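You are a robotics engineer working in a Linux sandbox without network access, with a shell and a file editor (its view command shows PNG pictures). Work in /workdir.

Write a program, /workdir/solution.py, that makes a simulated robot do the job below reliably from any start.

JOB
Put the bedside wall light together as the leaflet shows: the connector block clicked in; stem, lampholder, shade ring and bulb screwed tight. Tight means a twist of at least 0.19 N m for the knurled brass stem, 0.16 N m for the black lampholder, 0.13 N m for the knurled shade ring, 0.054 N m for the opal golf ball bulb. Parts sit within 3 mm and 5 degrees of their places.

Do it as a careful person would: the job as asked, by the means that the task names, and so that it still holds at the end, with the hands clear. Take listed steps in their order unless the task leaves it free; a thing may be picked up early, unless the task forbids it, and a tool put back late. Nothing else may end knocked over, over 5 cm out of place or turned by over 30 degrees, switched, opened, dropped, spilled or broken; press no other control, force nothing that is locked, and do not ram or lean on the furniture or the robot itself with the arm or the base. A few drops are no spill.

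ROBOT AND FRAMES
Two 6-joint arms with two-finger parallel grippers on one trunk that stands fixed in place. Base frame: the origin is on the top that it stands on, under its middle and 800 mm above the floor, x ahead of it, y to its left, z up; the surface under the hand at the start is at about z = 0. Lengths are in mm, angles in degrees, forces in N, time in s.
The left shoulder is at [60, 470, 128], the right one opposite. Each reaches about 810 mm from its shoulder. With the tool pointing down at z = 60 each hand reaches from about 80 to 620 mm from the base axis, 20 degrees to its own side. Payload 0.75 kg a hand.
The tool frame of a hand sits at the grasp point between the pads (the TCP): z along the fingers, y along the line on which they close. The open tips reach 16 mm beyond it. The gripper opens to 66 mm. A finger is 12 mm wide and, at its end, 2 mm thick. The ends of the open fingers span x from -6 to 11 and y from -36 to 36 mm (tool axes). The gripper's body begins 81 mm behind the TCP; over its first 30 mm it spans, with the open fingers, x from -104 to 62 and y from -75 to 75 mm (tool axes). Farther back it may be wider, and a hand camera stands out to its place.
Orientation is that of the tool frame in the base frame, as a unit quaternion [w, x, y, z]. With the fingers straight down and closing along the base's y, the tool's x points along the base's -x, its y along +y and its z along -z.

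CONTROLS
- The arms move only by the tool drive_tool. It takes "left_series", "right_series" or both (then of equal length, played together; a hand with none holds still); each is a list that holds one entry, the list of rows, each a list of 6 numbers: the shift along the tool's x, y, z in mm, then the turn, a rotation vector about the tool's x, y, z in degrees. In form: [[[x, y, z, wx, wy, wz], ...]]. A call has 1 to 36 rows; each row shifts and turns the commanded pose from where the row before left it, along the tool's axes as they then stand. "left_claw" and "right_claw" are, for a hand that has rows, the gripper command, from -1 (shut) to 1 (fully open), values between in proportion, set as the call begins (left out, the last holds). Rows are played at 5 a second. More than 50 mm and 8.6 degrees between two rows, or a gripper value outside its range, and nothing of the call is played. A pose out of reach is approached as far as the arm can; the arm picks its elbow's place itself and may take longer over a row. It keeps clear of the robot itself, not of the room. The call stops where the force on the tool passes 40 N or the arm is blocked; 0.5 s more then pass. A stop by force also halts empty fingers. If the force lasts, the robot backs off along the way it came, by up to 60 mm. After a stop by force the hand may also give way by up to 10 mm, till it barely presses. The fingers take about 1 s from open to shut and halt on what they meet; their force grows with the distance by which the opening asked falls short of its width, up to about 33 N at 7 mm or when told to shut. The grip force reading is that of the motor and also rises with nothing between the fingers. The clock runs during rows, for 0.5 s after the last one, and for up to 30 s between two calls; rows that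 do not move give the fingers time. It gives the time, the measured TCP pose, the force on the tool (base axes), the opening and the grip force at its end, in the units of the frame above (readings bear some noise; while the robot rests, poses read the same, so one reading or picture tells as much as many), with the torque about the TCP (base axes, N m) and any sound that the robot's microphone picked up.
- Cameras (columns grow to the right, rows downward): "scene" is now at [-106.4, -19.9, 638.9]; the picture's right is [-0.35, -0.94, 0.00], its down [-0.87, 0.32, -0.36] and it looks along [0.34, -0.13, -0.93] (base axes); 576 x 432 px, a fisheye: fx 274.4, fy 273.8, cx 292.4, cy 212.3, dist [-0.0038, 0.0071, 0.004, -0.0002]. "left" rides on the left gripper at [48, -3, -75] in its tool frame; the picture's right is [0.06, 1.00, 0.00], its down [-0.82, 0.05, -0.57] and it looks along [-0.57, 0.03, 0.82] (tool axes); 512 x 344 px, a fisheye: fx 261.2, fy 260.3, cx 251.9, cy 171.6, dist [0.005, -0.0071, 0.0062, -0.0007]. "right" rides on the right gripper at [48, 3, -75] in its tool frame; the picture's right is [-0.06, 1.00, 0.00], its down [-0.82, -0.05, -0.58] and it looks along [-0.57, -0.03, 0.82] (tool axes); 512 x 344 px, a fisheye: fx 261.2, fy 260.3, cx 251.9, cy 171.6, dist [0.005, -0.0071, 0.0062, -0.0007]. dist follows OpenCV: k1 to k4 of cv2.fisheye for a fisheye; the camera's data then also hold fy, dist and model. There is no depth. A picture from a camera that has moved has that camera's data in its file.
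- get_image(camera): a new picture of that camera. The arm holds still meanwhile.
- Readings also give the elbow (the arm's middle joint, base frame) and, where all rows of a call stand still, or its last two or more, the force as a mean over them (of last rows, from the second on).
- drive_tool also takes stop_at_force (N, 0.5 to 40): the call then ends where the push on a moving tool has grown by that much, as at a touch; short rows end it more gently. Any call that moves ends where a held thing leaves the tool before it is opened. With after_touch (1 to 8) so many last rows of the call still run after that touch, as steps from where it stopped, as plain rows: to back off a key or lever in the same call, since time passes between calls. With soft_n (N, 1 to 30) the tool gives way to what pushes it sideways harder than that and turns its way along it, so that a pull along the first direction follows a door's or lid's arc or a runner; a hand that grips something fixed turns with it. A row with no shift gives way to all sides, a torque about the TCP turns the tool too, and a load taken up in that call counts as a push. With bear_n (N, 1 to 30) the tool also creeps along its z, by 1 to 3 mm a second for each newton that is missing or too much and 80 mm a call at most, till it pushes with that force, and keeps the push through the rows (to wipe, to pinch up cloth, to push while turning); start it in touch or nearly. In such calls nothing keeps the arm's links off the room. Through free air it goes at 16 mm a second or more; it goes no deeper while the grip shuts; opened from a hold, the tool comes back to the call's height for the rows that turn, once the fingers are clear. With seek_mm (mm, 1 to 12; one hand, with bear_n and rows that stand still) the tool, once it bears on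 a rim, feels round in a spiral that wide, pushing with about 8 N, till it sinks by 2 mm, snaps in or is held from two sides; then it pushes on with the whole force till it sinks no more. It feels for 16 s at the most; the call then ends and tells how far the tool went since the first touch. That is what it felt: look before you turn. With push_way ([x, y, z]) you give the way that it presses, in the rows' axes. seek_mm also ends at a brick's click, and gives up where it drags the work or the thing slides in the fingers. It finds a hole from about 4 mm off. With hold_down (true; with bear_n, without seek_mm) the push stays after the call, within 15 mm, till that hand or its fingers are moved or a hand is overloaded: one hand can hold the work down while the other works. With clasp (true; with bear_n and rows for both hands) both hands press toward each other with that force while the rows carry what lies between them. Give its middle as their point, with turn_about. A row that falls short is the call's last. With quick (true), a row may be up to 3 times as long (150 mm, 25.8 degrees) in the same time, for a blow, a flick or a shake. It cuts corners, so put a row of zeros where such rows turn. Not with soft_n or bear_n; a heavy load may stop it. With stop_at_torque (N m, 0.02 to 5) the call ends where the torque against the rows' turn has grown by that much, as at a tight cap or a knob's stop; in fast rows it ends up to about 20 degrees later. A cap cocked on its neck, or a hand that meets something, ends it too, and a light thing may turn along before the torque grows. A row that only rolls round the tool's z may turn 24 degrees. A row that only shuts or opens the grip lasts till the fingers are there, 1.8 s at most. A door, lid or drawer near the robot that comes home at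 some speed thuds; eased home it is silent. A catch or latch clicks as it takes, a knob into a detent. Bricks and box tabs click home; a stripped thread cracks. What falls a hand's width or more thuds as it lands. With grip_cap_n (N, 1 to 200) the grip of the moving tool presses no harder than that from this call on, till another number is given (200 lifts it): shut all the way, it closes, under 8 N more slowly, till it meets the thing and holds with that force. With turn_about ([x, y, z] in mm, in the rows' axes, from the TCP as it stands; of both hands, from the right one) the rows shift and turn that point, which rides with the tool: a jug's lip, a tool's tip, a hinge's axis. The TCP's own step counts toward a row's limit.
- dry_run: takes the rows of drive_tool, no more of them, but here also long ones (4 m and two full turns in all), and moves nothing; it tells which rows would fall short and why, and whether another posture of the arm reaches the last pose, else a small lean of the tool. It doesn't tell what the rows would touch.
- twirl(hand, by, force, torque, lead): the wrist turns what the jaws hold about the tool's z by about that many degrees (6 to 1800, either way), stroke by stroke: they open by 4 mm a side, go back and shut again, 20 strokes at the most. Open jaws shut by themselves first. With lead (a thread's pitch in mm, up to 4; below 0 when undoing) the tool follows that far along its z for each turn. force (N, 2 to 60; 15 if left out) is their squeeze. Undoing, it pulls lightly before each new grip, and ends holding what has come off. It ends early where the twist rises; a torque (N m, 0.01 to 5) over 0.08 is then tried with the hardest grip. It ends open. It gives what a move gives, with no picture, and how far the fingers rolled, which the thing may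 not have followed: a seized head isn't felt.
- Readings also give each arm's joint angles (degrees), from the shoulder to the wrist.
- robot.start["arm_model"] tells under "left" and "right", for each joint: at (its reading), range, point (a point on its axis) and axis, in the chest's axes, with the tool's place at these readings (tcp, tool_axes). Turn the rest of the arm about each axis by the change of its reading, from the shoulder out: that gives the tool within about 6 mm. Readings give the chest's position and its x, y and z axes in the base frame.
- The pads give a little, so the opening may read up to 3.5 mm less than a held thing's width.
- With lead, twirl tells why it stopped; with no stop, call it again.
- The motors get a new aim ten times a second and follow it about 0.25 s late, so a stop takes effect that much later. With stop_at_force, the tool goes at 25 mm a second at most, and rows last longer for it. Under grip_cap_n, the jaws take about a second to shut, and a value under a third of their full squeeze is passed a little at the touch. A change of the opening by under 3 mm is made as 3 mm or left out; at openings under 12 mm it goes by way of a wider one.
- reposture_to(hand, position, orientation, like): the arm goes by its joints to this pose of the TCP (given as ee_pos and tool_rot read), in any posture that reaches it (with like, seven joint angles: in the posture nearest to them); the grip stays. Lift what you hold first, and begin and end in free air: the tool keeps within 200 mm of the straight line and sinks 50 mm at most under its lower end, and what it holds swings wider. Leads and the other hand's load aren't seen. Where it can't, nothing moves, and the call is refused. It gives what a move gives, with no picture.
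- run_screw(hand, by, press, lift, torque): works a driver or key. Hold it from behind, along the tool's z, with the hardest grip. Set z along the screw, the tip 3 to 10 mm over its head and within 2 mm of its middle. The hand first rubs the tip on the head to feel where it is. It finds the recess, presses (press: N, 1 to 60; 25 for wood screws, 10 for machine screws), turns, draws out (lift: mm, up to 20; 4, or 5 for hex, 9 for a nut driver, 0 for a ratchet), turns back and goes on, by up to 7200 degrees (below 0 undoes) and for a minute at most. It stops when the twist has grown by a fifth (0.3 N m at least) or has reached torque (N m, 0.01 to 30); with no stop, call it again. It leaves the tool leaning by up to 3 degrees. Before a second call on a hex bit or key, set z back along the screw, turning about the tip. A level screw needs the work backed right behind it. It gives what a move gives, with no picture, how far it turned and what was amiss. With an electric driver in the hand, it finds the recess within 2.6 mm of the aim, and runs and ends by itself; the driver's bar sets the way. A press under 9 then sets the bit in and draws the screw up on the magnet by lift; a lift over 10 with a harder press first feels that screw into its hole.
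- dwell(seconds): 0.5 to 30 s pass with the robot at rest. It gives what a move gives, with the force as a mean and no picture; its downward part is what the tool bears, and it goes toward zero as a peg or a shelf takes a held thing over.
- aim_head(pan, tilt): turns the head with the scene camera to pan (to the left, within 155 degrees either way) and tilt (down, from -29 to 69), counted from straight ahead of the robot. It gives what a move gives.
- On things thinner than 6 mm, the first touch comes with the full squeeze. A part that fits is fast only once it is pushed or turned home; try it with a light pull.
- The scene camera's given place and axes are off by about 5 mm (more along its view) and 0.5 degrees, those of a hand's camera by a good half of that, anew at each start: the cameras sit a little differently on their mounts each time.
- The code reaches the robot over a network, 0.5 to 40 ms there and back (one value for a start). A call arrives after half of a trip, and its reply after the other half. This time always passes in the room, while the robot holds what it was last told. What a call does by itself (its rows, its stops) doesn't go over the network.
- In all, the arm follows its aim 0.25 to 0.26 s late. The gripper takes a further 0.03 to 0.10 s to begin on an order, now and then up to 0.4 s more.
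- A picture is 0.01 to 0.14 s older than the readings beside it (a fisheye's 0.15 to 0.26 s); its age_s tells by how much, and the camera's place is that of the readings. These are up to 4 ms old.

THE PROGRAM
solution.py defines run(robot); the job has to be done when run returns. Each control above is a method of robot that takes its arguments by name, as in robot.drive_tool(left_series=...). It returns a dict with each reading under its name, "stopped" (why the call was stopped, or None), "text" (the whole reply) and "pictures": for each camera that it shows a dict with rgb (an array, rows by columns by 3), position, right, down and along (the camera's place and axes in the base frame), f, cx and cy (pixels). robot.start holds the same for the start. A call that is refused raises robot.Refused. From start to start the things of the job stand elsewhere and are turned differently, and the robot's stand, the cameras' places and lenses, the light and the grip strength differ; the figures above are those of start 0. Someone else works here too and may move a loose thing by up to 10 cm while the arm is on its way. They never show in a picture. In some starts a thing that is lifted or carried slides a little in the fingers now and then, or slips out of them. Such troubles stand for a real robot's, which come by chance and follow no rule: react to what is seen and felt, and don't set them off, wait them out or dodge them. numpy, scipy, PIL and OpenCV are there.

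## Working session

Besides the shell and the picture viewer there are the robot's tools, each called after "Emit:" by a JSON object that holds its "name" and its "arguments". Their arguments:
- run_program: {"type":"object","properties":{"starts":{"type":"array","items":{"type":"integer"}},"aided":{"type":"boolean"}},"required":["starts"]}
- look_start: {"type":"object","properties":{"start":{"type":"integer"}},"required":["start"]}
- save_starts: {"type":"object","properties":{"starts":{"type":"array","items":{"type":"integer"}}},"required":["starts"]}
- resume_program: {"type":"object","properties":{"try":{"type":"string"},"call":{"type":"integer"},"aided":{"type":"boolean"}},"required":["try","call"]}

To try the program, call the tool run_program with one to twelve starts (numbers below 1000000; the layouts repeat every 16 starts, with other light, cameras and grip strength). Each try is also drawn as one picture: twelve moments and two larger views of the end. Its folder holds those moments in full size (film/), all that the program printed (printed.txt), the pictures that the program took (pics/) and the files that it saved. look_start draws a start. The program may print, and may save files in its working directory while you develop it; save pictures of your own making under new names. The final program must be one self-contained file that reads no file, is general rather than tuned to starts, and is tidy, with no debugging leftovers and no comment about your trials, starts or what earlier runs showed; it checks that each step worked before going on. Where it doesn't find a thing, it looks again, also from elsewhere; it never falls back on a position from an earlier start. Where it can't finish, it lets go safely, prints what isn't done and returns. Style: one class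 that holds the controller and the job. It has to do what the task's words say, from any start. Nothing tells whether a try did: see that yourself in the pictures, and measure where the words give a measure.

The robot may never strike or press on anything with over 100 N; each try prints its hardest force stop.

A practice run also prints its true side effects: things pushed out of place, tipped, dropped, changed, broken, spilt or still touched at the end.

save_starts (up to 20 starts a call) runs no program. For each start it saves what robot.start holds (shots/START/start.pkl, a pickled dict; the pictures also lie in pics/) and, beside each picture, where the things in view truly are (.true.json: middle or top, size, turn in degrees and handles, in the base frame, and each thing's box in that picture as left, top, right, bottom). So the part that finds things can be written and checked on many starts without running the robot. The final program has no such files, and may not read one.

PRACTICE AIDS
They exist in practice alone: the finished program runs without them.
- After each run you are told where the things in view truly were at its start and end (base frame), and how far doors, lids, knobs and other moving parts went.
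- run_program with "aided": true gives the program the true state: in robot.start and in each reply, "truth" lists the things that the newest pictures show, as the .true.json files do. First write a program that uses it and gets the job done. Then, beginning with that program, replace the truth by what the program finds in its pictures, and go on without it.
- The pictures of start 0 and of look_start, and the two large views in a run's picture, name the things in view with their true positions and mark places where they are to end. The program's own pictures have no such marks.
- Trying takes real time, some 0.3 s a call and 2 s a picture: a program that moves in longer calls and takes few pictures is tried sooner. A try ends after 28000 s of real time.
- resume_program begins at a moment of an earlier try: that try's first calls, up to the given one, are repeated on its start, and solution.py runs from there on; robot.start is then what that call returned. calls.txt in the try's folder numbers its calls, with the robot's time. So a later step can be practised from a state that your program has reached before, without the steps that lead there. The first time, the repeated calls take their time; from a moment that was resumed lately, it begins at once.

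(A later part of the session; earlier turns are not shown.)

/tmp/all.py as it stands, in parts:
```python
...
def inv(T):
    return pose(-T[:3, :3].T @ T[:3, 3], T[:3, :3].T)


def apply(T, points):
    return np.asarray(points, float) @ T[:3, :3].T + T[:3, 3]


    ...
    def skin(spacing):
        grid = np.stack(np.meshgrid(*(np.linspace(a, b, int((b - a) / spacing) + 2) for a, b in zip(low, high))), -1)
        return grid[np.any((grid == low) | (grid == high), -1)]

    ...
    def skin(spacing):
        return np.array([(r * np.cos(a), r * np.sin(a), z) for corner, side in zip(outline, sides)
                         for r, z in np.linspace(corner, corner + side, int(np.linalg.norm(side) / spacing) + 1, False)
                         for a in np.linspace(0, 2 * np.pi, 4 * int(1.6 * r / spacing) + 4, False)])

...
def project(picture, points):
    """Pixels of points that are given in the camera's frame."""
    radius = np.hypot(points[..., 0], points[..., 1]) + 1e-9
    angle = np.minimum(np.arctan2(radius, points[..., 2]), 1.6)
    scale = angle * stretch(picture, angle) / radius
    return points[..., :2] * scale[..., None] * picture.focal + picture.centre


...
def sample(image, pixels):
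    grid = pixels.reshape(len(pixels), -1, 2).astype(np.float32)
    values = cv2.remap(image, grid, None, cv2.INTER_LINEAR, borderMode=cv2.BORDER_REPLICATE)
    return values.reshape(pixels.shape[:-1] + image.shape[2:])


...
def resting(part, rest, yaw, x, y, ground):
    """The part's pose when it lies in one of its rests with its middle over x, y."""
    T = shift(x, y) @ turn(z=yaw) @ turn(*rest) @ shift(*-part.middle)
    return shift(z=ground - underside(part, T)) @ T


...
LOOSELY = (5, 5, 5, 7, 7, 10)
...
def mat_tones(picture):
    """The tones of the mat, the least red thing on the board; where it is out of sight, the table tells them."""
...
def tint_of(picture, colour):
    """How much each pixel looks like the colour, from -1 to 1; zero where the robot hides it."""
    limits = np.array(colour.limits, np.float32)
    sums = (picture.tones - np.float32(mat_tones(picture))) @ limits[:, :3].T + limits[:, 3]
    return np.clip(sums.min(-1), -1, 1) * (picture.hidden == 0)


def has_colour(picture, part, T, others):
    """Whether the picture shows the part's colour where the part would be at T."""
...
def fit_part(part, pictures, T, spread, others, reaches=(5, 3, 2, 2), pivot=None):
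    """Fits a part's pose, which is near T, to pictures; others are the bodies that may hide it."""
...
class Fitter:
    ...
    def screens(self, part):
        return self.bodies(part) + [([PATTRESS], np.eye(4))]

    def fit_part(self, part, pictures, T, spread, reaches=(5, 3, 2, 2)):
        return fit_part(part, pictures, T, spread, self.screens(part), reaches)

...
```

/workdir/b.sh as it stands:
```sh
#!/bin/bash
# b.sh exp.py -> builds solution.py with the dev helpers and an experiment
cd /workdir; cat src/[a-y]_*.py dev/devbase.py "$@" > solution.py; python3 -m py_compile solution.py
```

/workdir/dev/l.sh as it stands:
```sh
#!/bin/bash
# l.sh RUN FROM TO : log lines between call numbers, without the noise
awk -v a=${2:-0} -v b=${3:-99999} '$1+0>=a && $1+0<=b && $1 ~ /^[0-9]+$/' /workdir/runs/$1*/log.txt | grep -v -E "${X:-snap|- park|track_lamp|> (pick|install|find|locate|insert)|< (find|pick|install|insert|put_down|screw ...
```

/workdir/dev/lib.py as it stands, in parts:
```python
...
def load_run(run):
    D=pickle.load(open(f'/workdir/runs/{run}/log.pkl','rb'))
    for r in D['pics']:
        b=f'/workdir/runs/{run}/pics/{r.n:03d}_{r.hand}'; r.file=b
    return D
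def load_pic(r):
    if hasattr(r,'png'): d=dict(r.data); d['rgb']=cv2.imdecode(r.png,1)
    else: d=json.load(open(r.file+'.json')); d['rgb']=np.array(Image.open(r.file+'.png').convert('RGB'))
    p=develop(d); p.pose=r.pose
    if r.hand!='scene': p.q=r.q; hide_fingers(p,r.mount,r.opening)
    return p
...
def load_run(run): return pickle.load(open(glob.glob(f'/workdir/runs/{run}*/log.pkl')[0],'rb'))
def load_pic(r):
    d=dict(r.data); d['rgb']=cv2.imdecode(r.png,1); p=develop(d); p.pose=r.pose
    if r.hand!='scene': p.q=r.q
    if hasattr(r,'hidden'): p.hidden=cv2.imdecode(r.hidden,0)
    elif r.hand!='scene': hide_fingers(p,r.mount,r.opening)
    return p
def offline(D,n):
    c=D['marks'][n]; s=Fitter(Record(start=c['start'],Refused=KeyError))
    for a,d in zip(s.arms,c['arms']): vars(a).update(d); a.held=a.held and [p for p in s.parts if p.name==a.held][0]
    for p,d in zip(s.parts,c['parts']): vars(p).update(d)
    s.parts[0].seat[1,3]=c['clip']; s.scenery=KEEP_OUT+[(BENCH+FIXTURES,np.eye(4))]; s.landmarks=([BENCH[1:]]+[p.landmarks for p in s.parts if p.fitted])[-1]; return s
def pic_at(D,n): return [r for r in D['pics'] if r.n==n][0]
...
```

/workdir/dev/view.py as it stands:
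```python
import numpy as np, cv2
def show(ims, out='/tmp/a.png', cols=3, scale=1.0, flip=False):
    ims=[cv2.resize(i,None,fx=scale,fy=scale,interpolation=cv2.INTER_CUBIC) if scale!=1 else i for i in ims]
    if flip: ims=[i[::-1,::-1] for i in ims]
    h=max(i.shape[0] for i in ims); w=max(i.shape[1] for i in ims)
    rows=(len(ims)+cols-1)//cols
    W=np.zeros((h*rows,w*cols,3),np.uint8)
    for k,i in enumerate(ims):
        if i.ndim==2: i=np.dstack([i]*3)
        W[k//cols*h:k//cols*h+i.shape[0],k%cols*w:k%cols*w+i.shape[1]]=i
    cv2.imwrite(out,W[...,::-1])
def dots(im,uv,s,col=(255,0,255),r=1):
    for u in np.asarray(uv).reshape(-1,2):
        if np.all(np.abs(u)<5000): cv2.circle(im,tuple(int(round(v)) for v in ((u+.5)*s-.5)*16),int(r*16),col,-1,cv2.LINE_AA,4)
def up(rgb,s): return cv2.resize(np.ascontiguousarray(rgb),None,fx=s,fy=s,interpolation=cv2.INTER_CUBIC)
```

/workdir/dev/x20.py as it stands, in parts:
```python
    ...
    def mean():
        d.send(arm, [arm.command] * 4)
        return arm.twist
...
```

```bash
cd /workdir && cat src/g_search.py; sed -n '/^def fit_edges/,$p' src/b_vision.py
```

```text
# --------------------------------------------------------------- searching

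TABLE_TONES = np.array([.42, .15, .12])


def on_board(x, y, margin=0.):
    return (np.abs(x) < 140 - margin) & (np.abs(y) < 360 - margin)


def floor_pixels(picture, centre, half, spacing, height):
    """The pixels of a grid on a level plane; half counts its steps to each side of the centre."""
    x, y = np.mgrid[-half[0]:half[0] + 1, -half[1]:half[1] + 1] * spacing
    return project(picture, apply(inv(picture.pose), np.dstack([x + centre[0], y + centre[1], 0 * x + height])))


def cast(points, eye, centre, half, spacing, height):
    """The shape that a body covers on that grid, as seen from the eye."""
    points, half = points[points[:, 2] < eye[2] - 20], np.array(half)
    at = eye[:2] + (points[:, :2] - eye[:2]) * (eye[2] - height) / (eye[2] - points[:, 2:])
    at = np.rint((at - centre) / spacing).astype(int) + half
    shape = np.zeros(2 * half + 1, np.uint8)
    shape[tuple(at[np.all((at >= 0) & (at <= 2 * half), 1)].T)] = 1
    return cv2.morphologyEx(shape, cv2.MORPH_CLOSE, np.ones((3, 3), np.uint8))


def mat_tones(picture):
    """The tones of the mat, the least red thing on the board; where it is out of sight, the table tells them."""
    x, y = np.mgrid[-200:141:8, -560:381:8].reshape(2, -1)
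    mat, table = on_board(x, y, 8) & ((np.abs(x) > 60) | (np.abs(y) > 95)), ~on_board(x, y, -20)
    pixels = project(picture, apply(inv(picture.pose), np.c_[x, y, MAT_TOP * mat]))
    tones, seen = sample(picture.tones, pixels), shown(picture, pixels)
    if np.sum(mat & seen) < 150 and np.any(table & seen):
        return np.median(tones[table & seen], 0) - TABLE_TONES
    tones = tones[mat & seen if np.any(mat & seen) else mat]
    return np.median(tones[np.abs(tones[:, 1] - np.sort(tones[:, 1])[len(tones) // 4]) < .03], 0)


def tint_of(picture, colour):
    """How much each pixel looks like the colour, from -1 to 1; zero where the robot hides it."""
    limits = np.array(colour.limits, np.float32)
    sums = (picture.tones - np.float32(mat_tones(picture))) @ limits[:, :3].T + limits[:, 3]
    return np.clip(sums.min(-1), -1, 1) * (picture.hidden == 0)


def has_colour(picture, part, T, others):
    """Whether the picture shows the part's colour where the part would be at T."""
    view = inv(picture.pose)
    points = apply(view @ T, part.skin[::3])
    pixels = project(picture, points)
    seen = shown(picture, pixels) & in_sight(points, [(solids, view @ place) for solids, place in others])
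    return seen.any() and sample(tint_of(picture, part.colour), pixels[seen]).mean() >= part.colour.least


def tint_view(picture, part, tint, known, *grid):
    """The tint on a level grid, but for what the known points cover."""
    pixels = floor_pixels(picture, *grid)
    view = sample(tint, pixels) * shown(picture, pixels)
    if part.colour is RUDDY:
        view = cv2.morphologyEx(view, cv2.MORPH_CLOSE, np.ones((int(8 / grid[2]) | 1,) * 2, np.uint8))
    covered = cv2.dilate(cast(known, picture.pose[:3, 3], *grid), None, iterations=round(2.5 / grid[2]))
    return np.where(covered > 0, np.minimum(view, 0), view)


def patches(picture, part, tint, known, centre, half):
    """The middles and half widths of the patches of the part's colour that are about large enough."""
    spacing, height = 2.5, 24
    half = (np.array(half) / spacing).astype(int)
    view = np.uint8(tint_view(picture, part, tint, known, centre, half, spacing, height) > 0)
    stats = cv2.connectedComponentsWithStats(cv2.morphologyEx(view, cv2.MORPH_OPEN, np.ones((3, 3), np.uint8)))[2][1:]
    return [(np.r_[centre + spacing * (box[1::-1] + box[3:1:-1] / 2 - half), height], spacing * box[2:4].max() / 2)
            for box in stats if .2 < box[4] * (spacing / part.radius) ** 2 < 20 and box[2:4].max() * spacing < 260]


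def slopes_of(image):
    return np.dstack(np.gradient(cv2.GaussianBlur(image, (0, 0), 1.2)))


def poses_on(picture, part, tint, known, centre, ground, reach):
    """The poses near the centre, best first, in which the part fills a patch of its colour to its outline."""
    spacing, height, eye = np.clip(part.radius / 20, 1.2, 3), ground + 12, picture.pose[:3, 3]
    half, steps = int((1.6 * part.radius + 6) / spacing), int(reach / spacing)
    grid = centre, [half + steps] * 2, spacing, height
    view, pixels = np.maximum(tint_view(picture, part, tint, known, *grid), -.4), floor_pixels(picture, *grid)
    slopes = slopes_of(sample(picture.tones, pixels) @ np.float32(part.colour.look[:3]))
    slopes *= (shown(picture, pixels) / (np.linalg.norm(slopes, axis=-1) + .015))[..., None]
    found = []
    for rest in part.rests + part.odd:
        yaws = range(0, 360, 15) if any(rest) else range(0, 180, 6)
        for yaw in [0] if part.round and rest[1] % 180 == 0 else yaws:
            T = resting(part, rest, yaw, *centre, ground)
            body = np.float32(cast(apply(T, part.skin), eye, centre, [half] * 2, spacing, height))
            rim, outline = cv2.dilate(body, None, iterations=int(5 / spacing) + 1) - body, slopes_of(body)
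            fills = (cv2.matchTemplate(view, body / (body.sum() + 1), cv2.TM_CCORR)
                     - cv2.matchTemplate(np.maximum(view, 0), rim / (rim.sum() + 1), cv2.TM_CCORR))
            outline /= np.linalg.norm(outline, axis=-1).sum() + 1
            scores = .35 * fills + .65 * cv2.matchTemplate(slopes, outline, cv2.TM_CCORR)
            at = np.array(np.unravel_index(np.argmax(scores), scores.shape))
            found.append(Record(score=scores.max(), rest=rest, yaw=yaw, pose=shift(*(at - steps) * spacing) @ T))
    return sorted(found, key=lambda f: -f.score)


def fit_part(part, pictures, T, spread, others, reaches=(5, 3, 2, 2), pivot=None):
    """Fits a part's pose, which is near T, to pictures; others are the bodies that may hide it."""
    pivot = apply(T, part.middle) if pivot is None else pivot

    def sight(i, picture):
        view, slip = inv(picture.pose), slice(6 + 3 * i, 9 + 3 * i)
        return (picture, part.solids, lambda x: view @ shift(*x[slip]) @ nudged(T, pivot, x),
                [(solids, view @ place) for solids, place in others])

    slips = [.4] * 3 * len(pictures) if len(pictures) > 1 else []
    fit = fit_edges([sight(*numbered) for numbered in enumerate(pictures)], np.r_[spread, slips], reaches)
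    fit.pose = nudged(T, pivot, fit.x)
    return fit


def reaimed(part, pictures, fit, others, widest):
    """A ball fits whichever way its part points, so other ways are tried, up to the widest angle from the fit's."""
    ball, fits = apply(fit.pose, part.ball * UP), []
    for angle in range(17, widest + 1, 17) if part.ball and len(pictures) > 1 else ():
        for way in np.linspace(0, 360, int(21 * np.sin(np.radians(angle))) + 1, False):
            T = nudged(fit.pose, ball, np.r_[0, 0, 0, fit.pose[:3, :3] @ rot((0, 0, way))[:, 0] * angle])
            fits.append(fit_part(part, pictures, T, (1, 1, 1, 20, 20, 20), others, (14, 9, 5, 3, 2), ball))
    return max([fit] + fits, key=lambda f: f.merit + 8 * (f is fit))


def fit_held(part, pictures, grip, others):
    """Fits a held part's pose in the tool's frame: near where it was, or else where it has slid to."""
    if part.watched:
        pivot, fit = PINCH, fit_part(part, pictures, grip, (1.5, 1, 1.5, 3, 4, 2), others, (8, 5, 3, 2, 2), PINCH)
    else:
        pivot, fit = None, fit_part(part, pictures, grip, (.8, .3, .15, .4, 1, .5), others, (3, 2, 2))
    spread = (3, 1, 3, 3, 6, 2) if part.watched else (3, .5, 3, 1, 6, 1)
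    for slides, enough in ((SLIDES, .8), (FAR_SLIDES, .45)):
        if fit.share >= enough:
            break
        slid = max((fit_part(part, pictures, nudged(grip, PINCH, x), spread, others, (7, 5, 3, 2, 2), pivot)
                    for x in slides), key=lambda f: f.support)
        before, after = (project(pictures[0], apply(inv(pictures[0].pose) @ f.pose, part.skin)) for f in (fit, slid))
        plain = part.watched or np.linalg.norm(after - before, axis=1).mean() > 5
        if slid.share > fit.share + (.15 if plain else part.fickle) and slid.support > fit.support + 4:
            fit = slid
    return reaimed(part, pictures, fit, others, 34 if fit.share > .55 else 180)


def search(picture, part, known, others, grounds, near=None):
    """The places where the picture seems to show the part, best first: anywhere, or near a point.

    known holds points of other things of its colour, others are the bodies that may hide
    it, and grounds(x, y) is the height of what it would lie on.
    """
    tint, eye, found = tint_of(picture, part.colour), picture.pose[:3, 3], []
    if near is None:
        places = patches(picture, part, tint, known, (-10, -90), (185, 470))
    else:
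        places = patches(picture, part, tint, known, near[:2], [part.radius + 110] * 2)
        places = [(near, part.radius)] + [place for place in places if np.linalg.norm(place[0] - near) > 25]
    for point, extent in places:
        for ground in (COVER_TOP, PLATE_TOP, MAT_TOP, 0):
            middle = (eye + (point - eye) * (eye[2] - ground - 12) / (eye[2] - point[2]))[:2]
            if grounds(*middle) >= ground:
                break
        close = np.linalg.norm(eye - point) < 400
        guesses, fits = poses_on(picture, part, tint, known, middle, ground, 14 + max(0, extent - part.radius / 2)), []
        for guess in guesses:
            taken = [f.guess for f in fits if f.guess.rest == guess.rest]
            if guess.score > max(.2, guesses[0].score - .2) and len(taken) < 3 \
                    and all(abs(wrap(guess.yaw - other.yaw, 360 if part.round else 180)) > 40 for other in taken):
                spread = LOOSELY if close else (4, 4, 1, 2, 2, 10)
                fit = fit_part(part, [picture], guess.pose, spread, others, (6, 4, 3, 2) if close else (2, 1.5))
                fit.guess, fit.score = guess, (fit.share + guess.score) / 2
                fit.score -= (guess.rest in part.odd) * (.04 if close else .25)
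                fits.append(fit)
        found += sorted(fits, key=lambda f: -f.score)[:1]
    return sorted(found, key=lambda f: -f.score)


def find_pattress(picture):
    """The likeliest pose of the bench in the base's frame, by the redness of oak, mat and table."""
    picture.pose, centre, spacing = picture.given, (330, 0), 4
    view = sample(picture.tones[..., 1], floor_pixels(picture, centre, (85, 130), spacing, 28))
    view = np.clip(view - np.median(view), -.3, .3)
    x, y = np.mgrid[-30:31, -42:43] * spacing
    found = []
    for yaw in range(-45, 46, 3):
        u, v, _ = np.abs(np.dstack([x, y, 0 * x]) @ rot((0, 0, yaw))).transpose(2, 0, 1)
        shape = .37 * ((u < 45) & (v < 80)) - .22 * ((u < 23) & (v < 55))
        scores = cv2.matchTemplate(view, np.float32(shape), cv2.TM_CCOEFF_NORMED)
        at = np.array(np.unravel_index(np.argmax(scores), scores.shape))
        found.append((scores.max(), yaw, *(centre + spacing * (at - (55, 88)))))
    _, yaw, x, y = max(found)
    T = shift(x, y) @ turn(z=yaw)
    fit = fit_edges([(picture, BENCH[:3], lambda x: inv(picture.pose) @ T @ twist(x), ())],
                    (8, 8, .5, .1, .1, 3), (6, 4, 3, 2, 2))
    return T @ shift(*fit.x[:2]) @ turn(z=fit.x[5]) if fit.share > .5 else None


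def clip_contrast(picture, side):
    """How clearly two clips show on one half of the plate, as a list that is empty where they are hidden."""
    total = 0.
    for y in CLIPS:
        pixels = floor_pixels(picture, (0, side * y), (10, 8), .5, PLATE_TOP + 1)
        if not shown(picture, pixels).all():
            return []
        across = sample(picture.tones[..., 0], pixels).mean(0)
        total += np.ptp(across - np.linspace(across[0], across[-1], len(across)))
    return [total]
def fit_edges(sights, spread, reaches=(8, 5, 3, 2, 2), x=None):
    """Fits bodies to the edges in pictures.

    A sight is (picture, solids, place, others): place(x) is the pose of the solids in the
    camera's frame and others are the bodies that may hide them.  The unknowns x are
    expected near zero, within spread.  Support counts the points that lie on an edge.
    """
    spread = np.asarray(spread, float)
    x = np.zeros(len(spread)) if x is None else np.array(x, float)
    for reach in reaches:
        slopes, offsets, weights = [np.zeros((0, len(x)))], [np.zeros(0)], [np.zeros(0)]
        for picture, solids, place, others in sights:
            T = place(x)
            edges = visible_edges(picture, solids, T, others)
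            if len(edges):
                at, normal = marks(picture, move_edges(T, edges))
                offset, clear = find_edges(picture, at, normal, edges[:, 9:], reach)
                nudged = np.array([apply(place(x + d), edges[:, :3]) for d in .01 * np.eye(len(x))])
                slopes.append(100 * np.sum((project(picture, nudged) - at) * normal, -1).T)
                offsets.append(offset)
                weights.append(clear)
        A, b, clear = np.vstack(slopes), np.concatenate(offsets), np.concatenate(weights)
        step = np.zeros(len(x))
        for width in reach * np.array([1., .7, .5, .4, .4, .4]):
            w = clear / (1 + ((b - A @ step) / width) ** 2) ** 2
            step = np.linalg.solve(A.T @ (A * w[:, None]) + np.diag(spread ** -2.), A.T @ (w * b) - x / spread ** 2)
        x = x + step
    support = np.sum(clear * np.exp(-.5 * ((b - A @ step) / .8) ** 2))
    return Record(x=x, slopes=A * np.sqrt(w)[:, None], support=support, count=len(b), share=support / max(len(b), 1),
                  merit=support - .3 * len(b))


def firm_evidence(slopes):
    """What the points of a fit tell about its unknowns, without what only a few stray points tell."""
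    for _ in range(4):
        sway = np.sum(slopes @ np.linalg.inv(slopes.T @ slopes + np.eye(slopes.shape[1])) * slopes, 1)
        slopes = slopes[sway < .2]
    return slopes.T @ slopes


def edge_scores(picture, edges, poses, blur=1.5):
    """How well a body's edges lie on the picture's at each of several poses close to each other."""
    normal = marks(picture, move_edges(poses[len(poses) // 2], edges))[1]
    at = project(picture, np.einsum('kij,nj->kni', poses[:, :3, :3], edges[:, :3]) + poses[:, None, :3, 3])
    tones = cv2.GaussianBlur(picture.tones, (0, 0), blur)
    fall = sample(tones, at - 1.5 * blur * normal) - sample(tones, at + 1.5 * blur * normal)
    return np.mean(np.tanh(response(fall, edges[:, 9:]) / .3) * shown(picture, at), 1)
```

```bash
cd /workdir && ./b.sh && echo built
```

```text
built
```

Emit:
{"name": "run_program", "arguments": {"starts": [58], "aided": true}}

```text
start 58: the program ran to its end; ended at 1410 s after 661 calls; force stops 0; side effects: none; picture: runs/044_start58/film.png
truly, at the start (base frame, mm): brass wall light cover middle [245.0, 200.0, 25.0], turned -90.0 degrees; brass lampholder cup middle [354.0, -29.0, 20.0], turned 3.0 degrees; enamel dish shade middle [305.0, -205.0, 25.0], turned -90.0 degrees; lever connector block middle [171.0, 110.0, 19.0], turned -10.0 degrees; knurled brass stem middle [180.0, 275.0, 24.0], turned 3.0 degrees; black lampholder middle [371.0, 69.0, 31.0], turned -60.0 degrees; knurled shade ring middle [145.0, -155.0, 19.0], turned -40.0 degrees; opal golf ball bulb middle [364.0, -356.0, 30.0], turned -81.0 degrees; drill driver chuck middle [337.0, 410.0, 208.0], turned to -0.0 degrees (shut 0.0, open 360.0); oak wall light pattress middle [260.0, -10.0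, 40.0], turned -90.0 degrees; bedside wall light leaflet middle [525.0, 6.0, 133.0], turned -90.0 degrees; wall kit board middle [260.0, -10.0, 14.0], turned -90.0 degrees; arbor press ram middle [475.0, -330.0, 190.0], slid to -0.0 (shut 0.0, open 40.0); drill driver trigger middle [432.0, 410.0, 160.0], slid to -0.0 (shut 0.0, open 8.0); drill driver middle [445.0, 410.0, 144.0], turned 90.0 degrees; laser level switch middle [540.0, 300.0, 88.0], turned to -8.0 degrees (shut -8.0, open 8.0)
truly, at the end (base frame, mm): brass wall light cover middle [260.0, -11.0, 43.0], turned -90.0 degrees; enamel dish shade middle [261.0, -10.0, 132.0], turned 98.0 degrees; knurled brass stem middle [259.0, -10.0, 83.0], turned -175.0 degrees; black lampholder middle [259.0, -10.0, 124.0], turned -172.0 degrees; knurled shade ring middle [259.0, -10.0, 129.0], turned 88.0 degrees; opal golf ball bulb middle [259.0, -10.0, 169.0], turned 53.0 degrees; drill driver chuck middle [337.0, 410.0, 208.0], turned to -0.0 degrees (shut 0.0, open 360.0); oak wall light pattress middle [259.0, -10.0, 40.0], turned -90.0 degrees; wall kit board middle [260.0, -10.0, 14.0], turned -90.0 degrees; glue gun switch middle [250.0, -620.0, 149.0], turned to -8.0 degrees (shut -8.0, open 8.0); glue gun trigger middle [241.0, -604.0, 85.0], slid to -0.0 (shut 0.0, open 12.0)
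truly, parts that move: drill driver chuck turns from 0 (shut) to 360 (open) degrees: -0 at the start, -0 to -0 on the way, -0 at the end; arbor press ram slides from 0 (shut) to 40 (open) mm: -0 at the start, -0 to -0 on the way, -0 at the end; drill driver trigger slides from 0 (shut) to 8 (open) mm: -0 at the start, -0 to -0 on the way, -0 at the end; laser level switch turns from -8 (shut) to 8 (open) degrees: -8 at the start, -8 to -8 on the way, -8 at the end; drill driver battery release button slides from 0 (shut) to 4 (open) mm: -0 at the start, -0 to -0 on the way, -0 at the end; glue gun switch turns from -8 (shut) to 8 (open) degrees: -8 at the start, -8 to -8 on the way, -8 at the end; arbor press lever turns from 0 (shut) to 100 (open) degrees: -0 at the start, -0 to -0 on the way, -0 at the end; fluted dowel slides from 0 (shut) to 25 (open) mm: 0 at the start, 0 to 0 on the way, 0 at the end
connector block: fitted
brass cover: fitted
stem: fitted
cup: fitted
lampholder: fitted
shade: fitted
shade ring: fitted
bulb: fitted
The wall light is put together.
```

```bash
cd /workdir && ls runs | tail -3 && X="- park" W=200 dev/l.sh 044 40 130
```

```text
043_start63
043_start68
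044_start58grep: invalid option -- ' '
Usage: grep [OPTION]... PATTERNS [FILE]...
Try 'grep --help' for more information.
```

```bash
cd /workdir && X=" park" W=220 dev/l.sh 044 40 135
```

```text
 41 98 . snap left [-132.9 215.3 117.6] SIGHT sd [3.4 2.0] [-7.0 8.1] True
 43 103 . snap left [-53.6 144.8 159.0] SIGHT sd [3.4 1.9] [-6.8 8.1] True
 45 110 . snap left [-124.4 95.8 156.1] SIGHT sd [3.4 1.9] [-6.8 8.1] True
 45 110 < locate False connector block: mine [-89.4 119.2 19.4] t7.4 ERR [-0.4 -0.8 0.4] t0 y-10 
 45 110 == MARK inspect connector block
 45 110 > inspect connector block
 47 113 . snap left [-103.2 72.9 132.1] SIGHT sd [3.3 1.7] [-6.4 7.1] True
 49 120 . snap left [57.7 138.6 123.5] SIGHT sd [3.3 1.6] [-6.0 8.2] True
 49 120 fit connector block <[0.0 34.2 32.1] t0.0 h90> -> <[-1.0 34.1 31.8] t0.5 h90> 0.04 of 180
 49 120 fit connector block <[0.0 34.2 33.8] t0.0 h90> -> <[-2.7 34.2 33.2] t0.3 h90> 0.05 of 180
 49 120 fit connector block <[0.0 34.2 35.4] t0.0 h90> -> <[-1.3 35.3 35.1] t2.3 h91> 0.05 of 180
 49 120 fit connector block <[0.0 34.2 37.1] t0.0 h90> -> <[1.8 33.6 38.8] t1.9 h89> 0.11 of 180
 49 120 < inspect False connector block: unknown; true [-89.0 120.0 19.0] 
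 53 134 . snap right [5.7 -468.2 257.6] sd [3.4 2.0] [-6.0 5.3] True
 55 139 . snap right [-57.5 -416.6 259.6] sd [3.4 2.0] [-6.0 5.3] True
 57 142 . snap right [69.7 -255.9 257.1] sd [3.4 2.0] [-6.0 5.3] True
 59 145 . snap right [-119.6 -265.1 259.9] sd [3.4 2.0] [-6.0 5.3] True
 61 147 . snap right [40.6 -103.5 257.2] sd [3.4 2.0] [-6.0 5.3] True
 63 149 . snap right [-144.6 -125.0 258.9] SIGHT sd [3.3 1.9] [-5.9 5.3] True
 65 153 . snap right [17.5 32.7 259.8] SIGHT sd [3.3 1.9] [-5.9 5.3] True
 67 155 . snap right [-155.8 1.9 259.3] SIGHT sd [3.3 1.8] [-6.1 4.7] True
 67 155 > locate connector block [-89.0 120.5 19.9]
 70 163 . snap left [-113.1 157.4 159.3] SIGHT sd [3.3 1.6] [-6.0 8.2] True
 72 170 . snap left [-85.9 75.0 157.5] sd [3.3 1.6] [-6.0 8.2] True
 72 170 < locate True connector block: mine [-89.4 120.2 19.4] t0.0 ERR [-0.4 0.2 0.4] t0 y-10 
 72 170 < find cpu 12
 72 170 - choose_move move(connector block left tilt 0 w 18 final True <[-89.4 120.2 12.3] t0.0 h-10> -> <[0.0 34.2 32.1] t0.0 h-90>) 
 72 170 > track_lamp left
 72 170 < track_lamp 
 72 170 > pick move(connector block left tilt 0 w 18 final True <[-89.4 120.2 12.3] t0.0 h-10> -> <[0.0 34.2 32.1] t0.0 h-90>)
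 74 174 . snap left [-139.3 123.6 155.6] SIGHT sd [3.3 1.6] [-6.0 8.2] True
 74 174 - confirm (<[-89.2 120.4 12.4] t0.1 h-10>,0.3) [l [-87.9 119.6 79.3] t0 r-61 o66.0 F[-2.1 6.8 -1.3] tw-0.01] connector block: mine [-89.2 120.4 19.4] t0.1 ERR [-0.2 0.4 0.4] t0 y-10 
 76 176 . snap left [-139.9 122.7 124.0] SIGHT sd [3.3 1.6] [-6.0 8.4] True
 76 176 - confirm (<[-89.2 120.6 12.5] t0.2 h-10>,0.2) [l [-87.7 119.2 48.1] t0 r-61 o66.0 F[0.2 -0.9 3.3] tw0.02] connector block: mine [-89.2 120.6 19.6] t0.2 ERR [-0.2 0.6 0.6] t0 y-10 
 82 185 - shut [l [-86.9 118.8 33.9] t0 r-61 o16.8 F[-0.2 -0.8 -0.4] tw0.03] 
 84 187 . snap left [-139.3 123.7 138.8] sd [3.3 1.6] [-6.0 8.4] True
 84 187 - measure_held fit(0.85 of 55 x[-0.9 -0.2 -0.1 0.0 -0.1 -0.1]) connector block: mine [-89.0 119.9 48.8] t0.3 ERR [0.0 0.9 -0.2] t0 y-11 grip <[1.8 -0.1 21.3] t179.8 h180> 
 84 187 < pick 
 84 187 > install move(connector block left tilt 0 w 18 final True <[-89.4 120.2 12.3] t0.0 h-10> -> <[0.0 34.2 32.1] t0.0 h-90>)
 84 187 > insert left connector block <[0.0 34.2 32.1] t0.0 h-90>
 86 192 . snap left [-5.6 85.0 149.2] SIGHT sd [3.3 1.6] [-6.0 8.3] True
 86 192 - measure_held fit(0.80 of 53 x[0.0 0.3 -0.0 -0.0 0.2 0.1]) connector block: mine [-1.3 35.2 59.1] t0.2 ERR [-0.3 0.2 0.1] t0 y-90 grip <[1.9 0.2 21.3] t179.6 h180> 
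 86 192 - carry [l [-1.3 33.4 73.4] t0 r26 foot [-1.3 35.3 52.1] t0.2 o16.8 F[-2.4 6.5 -0.6] tw0.02] 
 87 194 - hover [l [-0.0 32.3 60.9] t0 r26 foot [0.1 34.1 39.6] t0.2 o16.8 F[0.6 -2.1 3.7] tw-0.01] 
 88 196 - lower <[0.7 33.1 33.4] t0.1 h-90> [l [0.6 31.3 54.7] t0 r26 foot [0.7 33.1 33.4] t0.1 o16.8 F[0.0 -2.3 8.9] tw0.02] 
 88 196 < insert <[0.7 33.1 32.1] t0.0 h-90> [l [0.6 31.3 54.7] t0 r26 foot [0.7 33.1 33.4] t0.1 o16.8 F[0.0 -2.3 8.9] tw0.02] 
 89 198 - lower <[0.8 33.0 33.4] t0.1 h-90> [l [0.7 31.2 54.7] t0 r26 foot [0.8 33.0 33.4] t0.1 o16.8 F[-2.3 1.6 9.3] tw-0.00] 
 90 199 push [l [0.8 31.3 54.6] t0 r26 foot [0.9 33.1 33.3] t0.1 o16.8 F[-0.4 -1.0 18.1] tw-0.01]
 91 199 !! None | snap
 91 201 push [l [0.6 31.7 53.6] t0 r25 foot [0.7 33.4 32.3] t0.0 o16.8 F[-2.0 -1.4 19.0] tw-0.05]
 91 201 - press True [l [0.6 31.7 53.6] t0 r25 foot [0.7 33.4 32.3] t0.0 o16.8 F[-2.0 -1.4 19.0] tw-0.05] 
 93 203 - release [l [0.7 32.9 53.3] t0 r25 o33.8 F[-1.3 2.2 0.3] tw0.01] 
 95 208 - withdraw [l [2.1 34.2 96.7] t0 r26 o65.8 F[-1.7 4.1 -1.7] tw-0.02] 
 95 208 < install 
 95 208 == MARK inspect connector block
 95 208 > inspect connector block
 97 211 . snap left [-84.8 109.0 129.6] SIGHT sd [3.3 1.7] [-6.9 7.3] True
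 99 216 . snap left [-55.7 24.2 172.6] SIGHT sd [3.3 1.7] [-6.6 7.5] True
 99 216 fit connector block <[0.0 34.2 32.1] t0.0 h90> -> <[-0.1 34.2 33.1] t0.9 h91> 0.90 of 180
 99 216 fit connector block <[0.0 34.2 33.8] t0.0 h90> -> <[-0.1 34.2 33.1] t0.9 h91> 0.90 of 180
 99 216 fit connector block <[0.0 34.2 35.4] t0.0 h90> -> <[-0.1 34.2 33.2] t0.8 h91> 0.90 of 180
 99 216 fit connector block <[0.0 34.2 37.1] t0.0 h90> -> <[-0.1 34.2 33.2] t0.9 h91> 0.90 of 180
 99 216 < inspect True connector block: mine [-0.0 34.1 40.1] t0.9 ERR [-1.0 0.1 1.1] t0 y-90 
 99 216 < fit cpu 13
 99 216 > fit brass cover
 99 216 == MARK find brass cover
 99 216 > find brass cover
 101 222 - survey 
 101 222 > locate brass cover [-15.5 209.8 24.7]
 103 228 . snap left [-49.4 256.9 210.7] SIGHT sd [3.3 1.6] [-6.6 7.8] True
 105 234 . snap left [38.4 185.6 210.5] SIGHT sd [3.3 1.6] [-6.7 8.1] True
 105 234 < locate True brass cover: mine [-16.5 209.5 25.2] t0.0 ERR [-1.5 0.5 0.2] t0 y-90 
 105 234 < find cpu 4
 105 234 - choose_move move(brass cover left tilt 0 w 56 final True <[-16.5 209.5 12.2] t0.0 h-90> -> <[0.0 0.0 30.0] t0.0 h-90>) 
 105 234 > track_lamp left
 105 234 < track_lamp 
 105 234 > pick move(brass cover left tilt 0 w 56 final True <[-16.5 209.5 12.2] t0.0 h-90> -> <[0.0 0.0 30.0] t0.0 h-90>)
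 107 239 . snap left [-22.2 259.2 160.3] SIGHT sd [3.3 1.6] [-6.7 8.0] True
 107 239 - confirm (<[-16.9 210.2 12.4] t0.2 h-90>,0.9) [l [-16.8 207.5 84.3] t0 r36 o65.8 F[0.4 -1.4 4.0] tw-0.04] brass cover: mine [-16.9 210.2 25.4] t0.2 ERR [-1.9 1.2 0.4] t0 y-90 
 109 241 . snap left [-23.4 259.7 138.9] SIGHT sd [3.3 1.6] [-6.7 8.1] True
 109 241 - confirm (<[-16.8 210.1 12.5] t0.3 h-90>,0.2) [l [-17.6 208.3 62.7] t0 r35 o65.8 F[1.0 -0.2 3.2] tw0.02] brass cover: mine [-16.8 210.1 25.5] t0.3 ERR [-1.8 1.1 0.5] t0 y-90 
 112 246 - shut [l [-16.8 207.8 38.6] t0 r36 o55.2 F[-2.8 4.1 -0.3] tw0.02] 
 114 249 . snap left [-22.0 258.6 143.6] SIGHT sd [3.3 1.6] [-6.7 8.2] True
 114 249 - measure_held fit(0.76 of 70 x[0.2 -0.0 -0.1 -0.0 0.1 0.0]) brass cover: mine [-17.4 209.6 54.4] t0.1 ERR [-2.4 1.6 0.4] t0 y-90 grip <[2.6 0.1 26.0] t179.8 h-180> 
 114 249 < pick 
 114 249 > install move(brass cover left tilt 0 w 56 final True <[-16.5 209.5 12.2] t0.0 h-90> -> <[0.0 0.0 30.0] t0.0 h-90>)
 114 249 > insert left brass cover <[0.0 0.0 30.0] t0.0 h-90>
 116 252 . snap left [-3.0 49.0 183.8] sd [3.3 1.6] [-6.7 8.2] True
 116 252 - measure_held fit(0.80 of 72 x[-0.4 -0.2 -0.1 -0.1 -0.2 -0.0]) brass cover: mine [1.8 -0.2 94.8] t0.2 ERR [-1.2 1.8 0.8] t0 y-90 grip <[2.2 -0.1 25.9] t179.7 h180> 
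 116 252 - carry [l [2.0 -2.4 107.7] t0 r25 foot [1.8 -0.2 81.8] t0.2 o55.2 F[-5.0 11.5 -3.8] tw-0.02] 
 118 255 . snap left [-5.6 48.6 151.5] sd [3.3 1.6] [-6.7 8.2] True
 118 255 - measure_held fit(0.80 of 71 x[0.1 0.2 -0.1 -0.1 -0.1 -0.0]) brass cover: mine [-0.7 -0.7 62.3] t0.3 ERR [-0.7 1.3 0.3] t0 y-90 grip <[2.3 0.1 25.8] t179.6 h180> 
 123 260 - hover [l [0.4 -1.3 70.7] t1 r25 foot [0.3 1.1 44.9] t0.2 o55.2 F[-1.8 3.6 -5.4] tw0.03] 
 124 262 - lower <[0.5 0.3 35.6] t0.2 h-90> [l [0.6 -2.1 61.4] t1 r25 foot [0.5 0.3 35.6] t0.2 o55.2 F[-1.7 4.9 0.7] tw-0.00] 
 124 262 < insert <[0.5 0.3 30.0] t0.0 h-90> [l [0.6 -2.1 61.4] t1 r25 foot [0.5 0.3 35.6] t0.2 o55.2 F[-1.7 4.9 0.7] tw-0.00] 
 125 264 - lower <[0.7 -0.3 30.8] t0.1 h-90> [l [0.7 -2.6 56.6] t0 r24 foot [0.7 -0.3 30.8] t0.1 o55.2 F[0.1 -3.3 10.9] tw0.01] 
 127 266 - release [l [0.8 -2.6 56.2] t0 r24 o66.0 F[-1.2 3.1 1.5] tw-0.04] 
 129 270 - withdraw [l [0.7 -2.1 100.6] t0 r24 o66.0 F[1.4 -3.5 -3.9] tw-0.01] 
 129 270 < install 
 129 270 == MARK inspect brass cover
 129 270 > inspect brass cover
 131 273 . snap left [-109.1 107.6 163.4] SIGHT sd [3.3 1.6] [-6.4 9.3] True
 133 278 . snap left [-77.1 -10.6 224.2] SIGHT sd [3.3 1.6] [-6.6 9.3] True
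 133 278 fit brass cover <[0.0 0.0 30.0] t0.0 h90> -> <[0.3 -0.1 29.9] t0.6 h90> 0.81 of 215
 133 278 fit brass cover <[0.0 0.0 34.2] t0.0 h90> -> <[0.2 -0.1 30.0] t0.6 h90> 0.81 of 215
 133 278 fit brass cover <[0.0 0.0 38.3] t0.0 h90> -> <[0.2 -0.1 30.0] t0.6 h90> 0.81 of 215
 133 278 fit brass cover <[0.0 0.0 42.5] t0.0 h90> -> <[-3.4 0.9 44.6] t2.8 h90> 0.30 of 212
 133 278 < inspect True brass cover: mine [0.4 -0.1 43.0] t0.6 ERR [0.4 0.9 -0.0] t0 y-90 
 133 278 < fit cpu 6
 133 278 > fit stem
 133 278 == MARK find stem
 133 278 > find stem
 135 284 - survey 
 135 284 > locate stem [-81.2 284.2 24.0]
```

```bash
cd /workdir && cat > /tmp/a1.py <<'E'
exec(open('/workdir/dev/lib.py').read())
D=load_run('044'); print([ (m,D['marks'][m]['tag']) for m in D['marks']][:4])
n0=min(D['marks']); s=offline(D,n0); part=s.block
pics=[r for r in D['pics'] if n0<r.n<=45 and r.hand!='scene']+[pic_at(D,70),pic_at(D,72)]
P=[load_pic(r) for r in pics]
T=resting(part,(0,0),-10,-89.3,120.2,12.2)
for r,p in zip(pics,P):
    f=s.fit_part(part,[p],T,LOOSELY)
    view=inv(p.pose); pts=apply(view@f.pose,part.skin[::3]); px=project(p,pts); t=sample(tint_of(p,part.colour),px)
    tn=sample(p.tones,px)-mat_tones(p)
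    print(r.n,'share %.2f of %d'%(f.share,f.count),'tint mean %.2f'%t.mean(),'pos share %.2f'%(t>0).mean(),'mat',mat_tones(p),'top tones',np.percentile(tn,80,axis=0),'rgb',np.percentile(sample(p.rgb,px),50,axis=0))
for a,b in zip(P,P[1:]):
    f=s.fit_part(part,[a,b],T,LOOSELY); print('%.2f of %d'%(f.share,f.count), [bool(has_colour(p,part,f.pose,s.screens(part))) for p in (a,b)])
E
python3 /tmp/a1.py; ls runs/043_start58/pics | head -8; cat runs/043_start58/pics/104_left.json; sed -n 1,200p dev/replay.py | head -60
```

```text
[(33, 'find connector block'), (45, 'inspect connector block'), (95, 'inspect connector block'), (99, 'find brass cover')]
37 share 0.93 of 90 tint mean 0.14 pos share 0.58 mat [5.05 0.   0.05] top tones [0.44 0.58 0.57] rgb [244.24 142.85  83.59]
39 share 0.98 of 90 tint mean 0.07 pos share 0.55 mat [5.08 0.01 0.07] top tones [0.36 0.59 0.56] rgb [241.39 130.04  72.37]
41 share 0.98 of 90 tint mean -0.33 pos share 0.31 mat [5.11 0.01 0.05] top tones [0.39 0.68 0.72] rgb [238.15 143.4   85.18]
43 share 0.92 of 90 tint mean -0.70 pos share 0.12 mat [5.23 0.02 0.07] top tones [0.32 0.42 0.35] rgb [249.1  196.88 139.62]
45 share 0.96 of 90 tint mean -0.17 pos share 0.41 mat [5.01 0.02 0.08] top tones [0.53 0.51 0.54] rgb [246.35 155.45  92.11]
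70 share 0.97 of 90 tint mean 0.25 pos share 0.62 mat [5.01 0.   0.06] top tones [0.47 0.6  0.56] rgb [243.94 137.85  79.27]
72 share 0.98 of 90 tint mean 0.06 pos share 0.55 mat [5.05 0.01 0.07] top tones [0.42 0.57 0.55] rgb [243.27 133.32  73.29]
0.94 of 180 [False, False]
0.97 of 180 [True, False]
0.92 of 180 [False, False]
0.87 of 180 [False, False]
0.87 of 180 [False, False]
0.92 of 180 [True, False]
000_left.json
000_left.png
000_right.json
000_right.png
000_scene.json
000_scene.png
009_scene.json
009_scene.png
{"position": [131.2, 118.9, 131.6], "right": [0.159, 0.9857, 0.0558], "down": [0.7974, -0.1615, 0.5813], "along": [0.5821, -0.0479, -0.8118], "f": 261.2, "cx": 251.9, "cy": 171.6, "fy": 260.3, "dist": [0.005, -0.0071, 0.0062, -0.0007], "model": "fisheye", "age_s": 0.247}# replay.py RUN... : replays the sightings of a run with the present sight_lamp
exec(open('/workdir/dev/lib.py').read())
import re,os
def replay(run,verbose=False,kick=None):
    D=load_run(run); n0=min(D['marks']); s=offline(D,n0)
    log={int(l.split()[0]):l for l in open(glob.glob(f'/workdir/runs/{run}*/log.txt')[0]) if '. snap' in l}
    count={a.hand:len(a.sightings) for a in s.arms}; out=[]; offs=[]; got=0
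    for r in D['pics']:
        if r.n<=n0 or r.hand=='scene': continue
        arm=s.arms[r.hand=='right']; sight='SIGHT' in log[r.n]
        if r.sightings-sight<count[r.hand]: loosen(arm,1.5)
        count[r.hand]=r.sightings
        if kick and r.n==kick[0]: arm.faults=arm.faults+np.r_[np.zeros(12),kick[1],np.zeros(6)]; loosen(arm,1.5)
        fitted=[PARTS[k] for k in r.fitted]; marks_=fitted[-1].landmarks if fitted else BENCH[1:]
        bodies=[(PARTS[k].solids,PARTS[k].seat if k in r.fitted and k!='connector block' else T) for k,T in r.poses.items() if T is not None]
        p=load_pic(r); k=arm.sightings; f0=arm.faults; sight_lamp(arm,p,marks_,bodies+[(FIXTURES,np.eye(4))]); got+=arm.faults is not f0; k=len(arm.sightings)-(arm.faults is not f0) if k is arm.sightings else print('  FAR',r.n,r.hand,f0[12:14],arm.faults[12:14]) or 0
        if verbose: print(r.n,r.hand[0],len(fitted),'was',int(sight),int(r.sighted),'now',int(len(arm.sightings)>k),int(arm.sighted),arm.faults[12:14],'d',p.pose[:3,3]-r.pose[:3,3])
        out.append((r.hand,*arm.faults[12:14],r.sighted and not arm.sighted,arm.sighted and not r.sighted))
        if arm.sighted and r.fitted and r.fitted[-1] in ('lampholder','stem') and np.linalg.norm(p.pose[:2,3])<150:
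            P=PARTS[r.fitted[-1]]; f=fit_part(P,[p],P.seat,(2,2,.1,.1,.1,.1),[b for b in bodies if b[0] is not P.solids])
            if f.share>.5 and f.count>40: offs.append(np.hypot(*f.x[:2]))
    rng=[np.ptp(np.array([o[1:3] for o in out if o[0]==h]),axis=0) for h in ('left','right')]
    print(run,'sights',got,'/',sum('SIGHT' in l for n,l in log.items() if n>n0),'lost',sum(o[3] for o in out),'won',sum(o[4] for o in out),'range',*rng,'offs',np.round(offs,1))
if __name__=='__main__':
    for run in sys.argv[1:]: replay(run)
```

```bash
cd /workdir && cat > /tmp/a2.py <<'E'
import glob,cv2,numpy as np,re
seen={}
for d in sorted(glob.glob('runs/0[2-4]*_start*')):
    st=int(d.split('start')[1])
    if st in seen: continue
    row=[]
    for h in ('left','right','scene'):
        fs=[f for f in sorted(glob.glob(f'{d}/pics/*_{h}.png')) if 9<int(f.split('/')[-1].split('_')[0])<46]
        if not fs: break
        ims=[cv2.imread(f) for f in fs]
        row+=[np.mean([np.median(i[40:200,150:360]) for i in ims]), np.mean([(i.max(2)>245).mean() for i in ims])]
    else: seen[st]=row
A=np.array(list(seen.values())); k=list(seen)
print(len(k))
for j,h in enumerate(('left','right','scene')):
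    o=np.argsort(A[:,2*j]); print(h,'darkest',[(k[i],int(A[i,2*j])) for i in o[:4]],'median',int(np.median(A[:,2*j])),'brightest',[(k[i],int(A[i,2*j]),round(A[i,2*j+1],2)) for i in o[-6:]])
E
python3 /tmp/a2.py; ls runs/*/log.pkl | wc -l; ls shots | tr '\n' ' '
```

```text
90
left darkest [(25, 63), (105, 67), (9, 69), (120, 70)] median 86 brightest [(124, 96, np.float64(0.0)), (22, 97, np.float64(0.01)), (118, 97, np.float64(0.02)), (10, 99, np.float64(0.01)), (17, 100, np.float64(0.01)), (58, 134, np.float64(0.15))]
right darkest [(25, 61), (121, 63), (105, 65), (107, 67)] median 81 brightest [(102, 95, np.float64(0.02)), (6, 95, np.float64(0.03)), (22, 97, np.float64(0.02)), (42, 100, np.float64(0.01)), (113, 102, np.float64(0.03)), (17, 103, np.float64(0.01))]
scene darkest [(106, 88), (25, 89), (2, 90), (33, 91)] median 104 brightest [(37, 118, np.float64(0.01)), (27, 119, np.float64(0.01)), (19, 121, np.float64(0.01)), (29, 122, np.float64(0.01)), (36, 132, np.float64(0.04)), (8, 134, np.float64(0.04))]
117
0 1 10 11 12 13 14 2 3 4 5 6 7 8 9 
```

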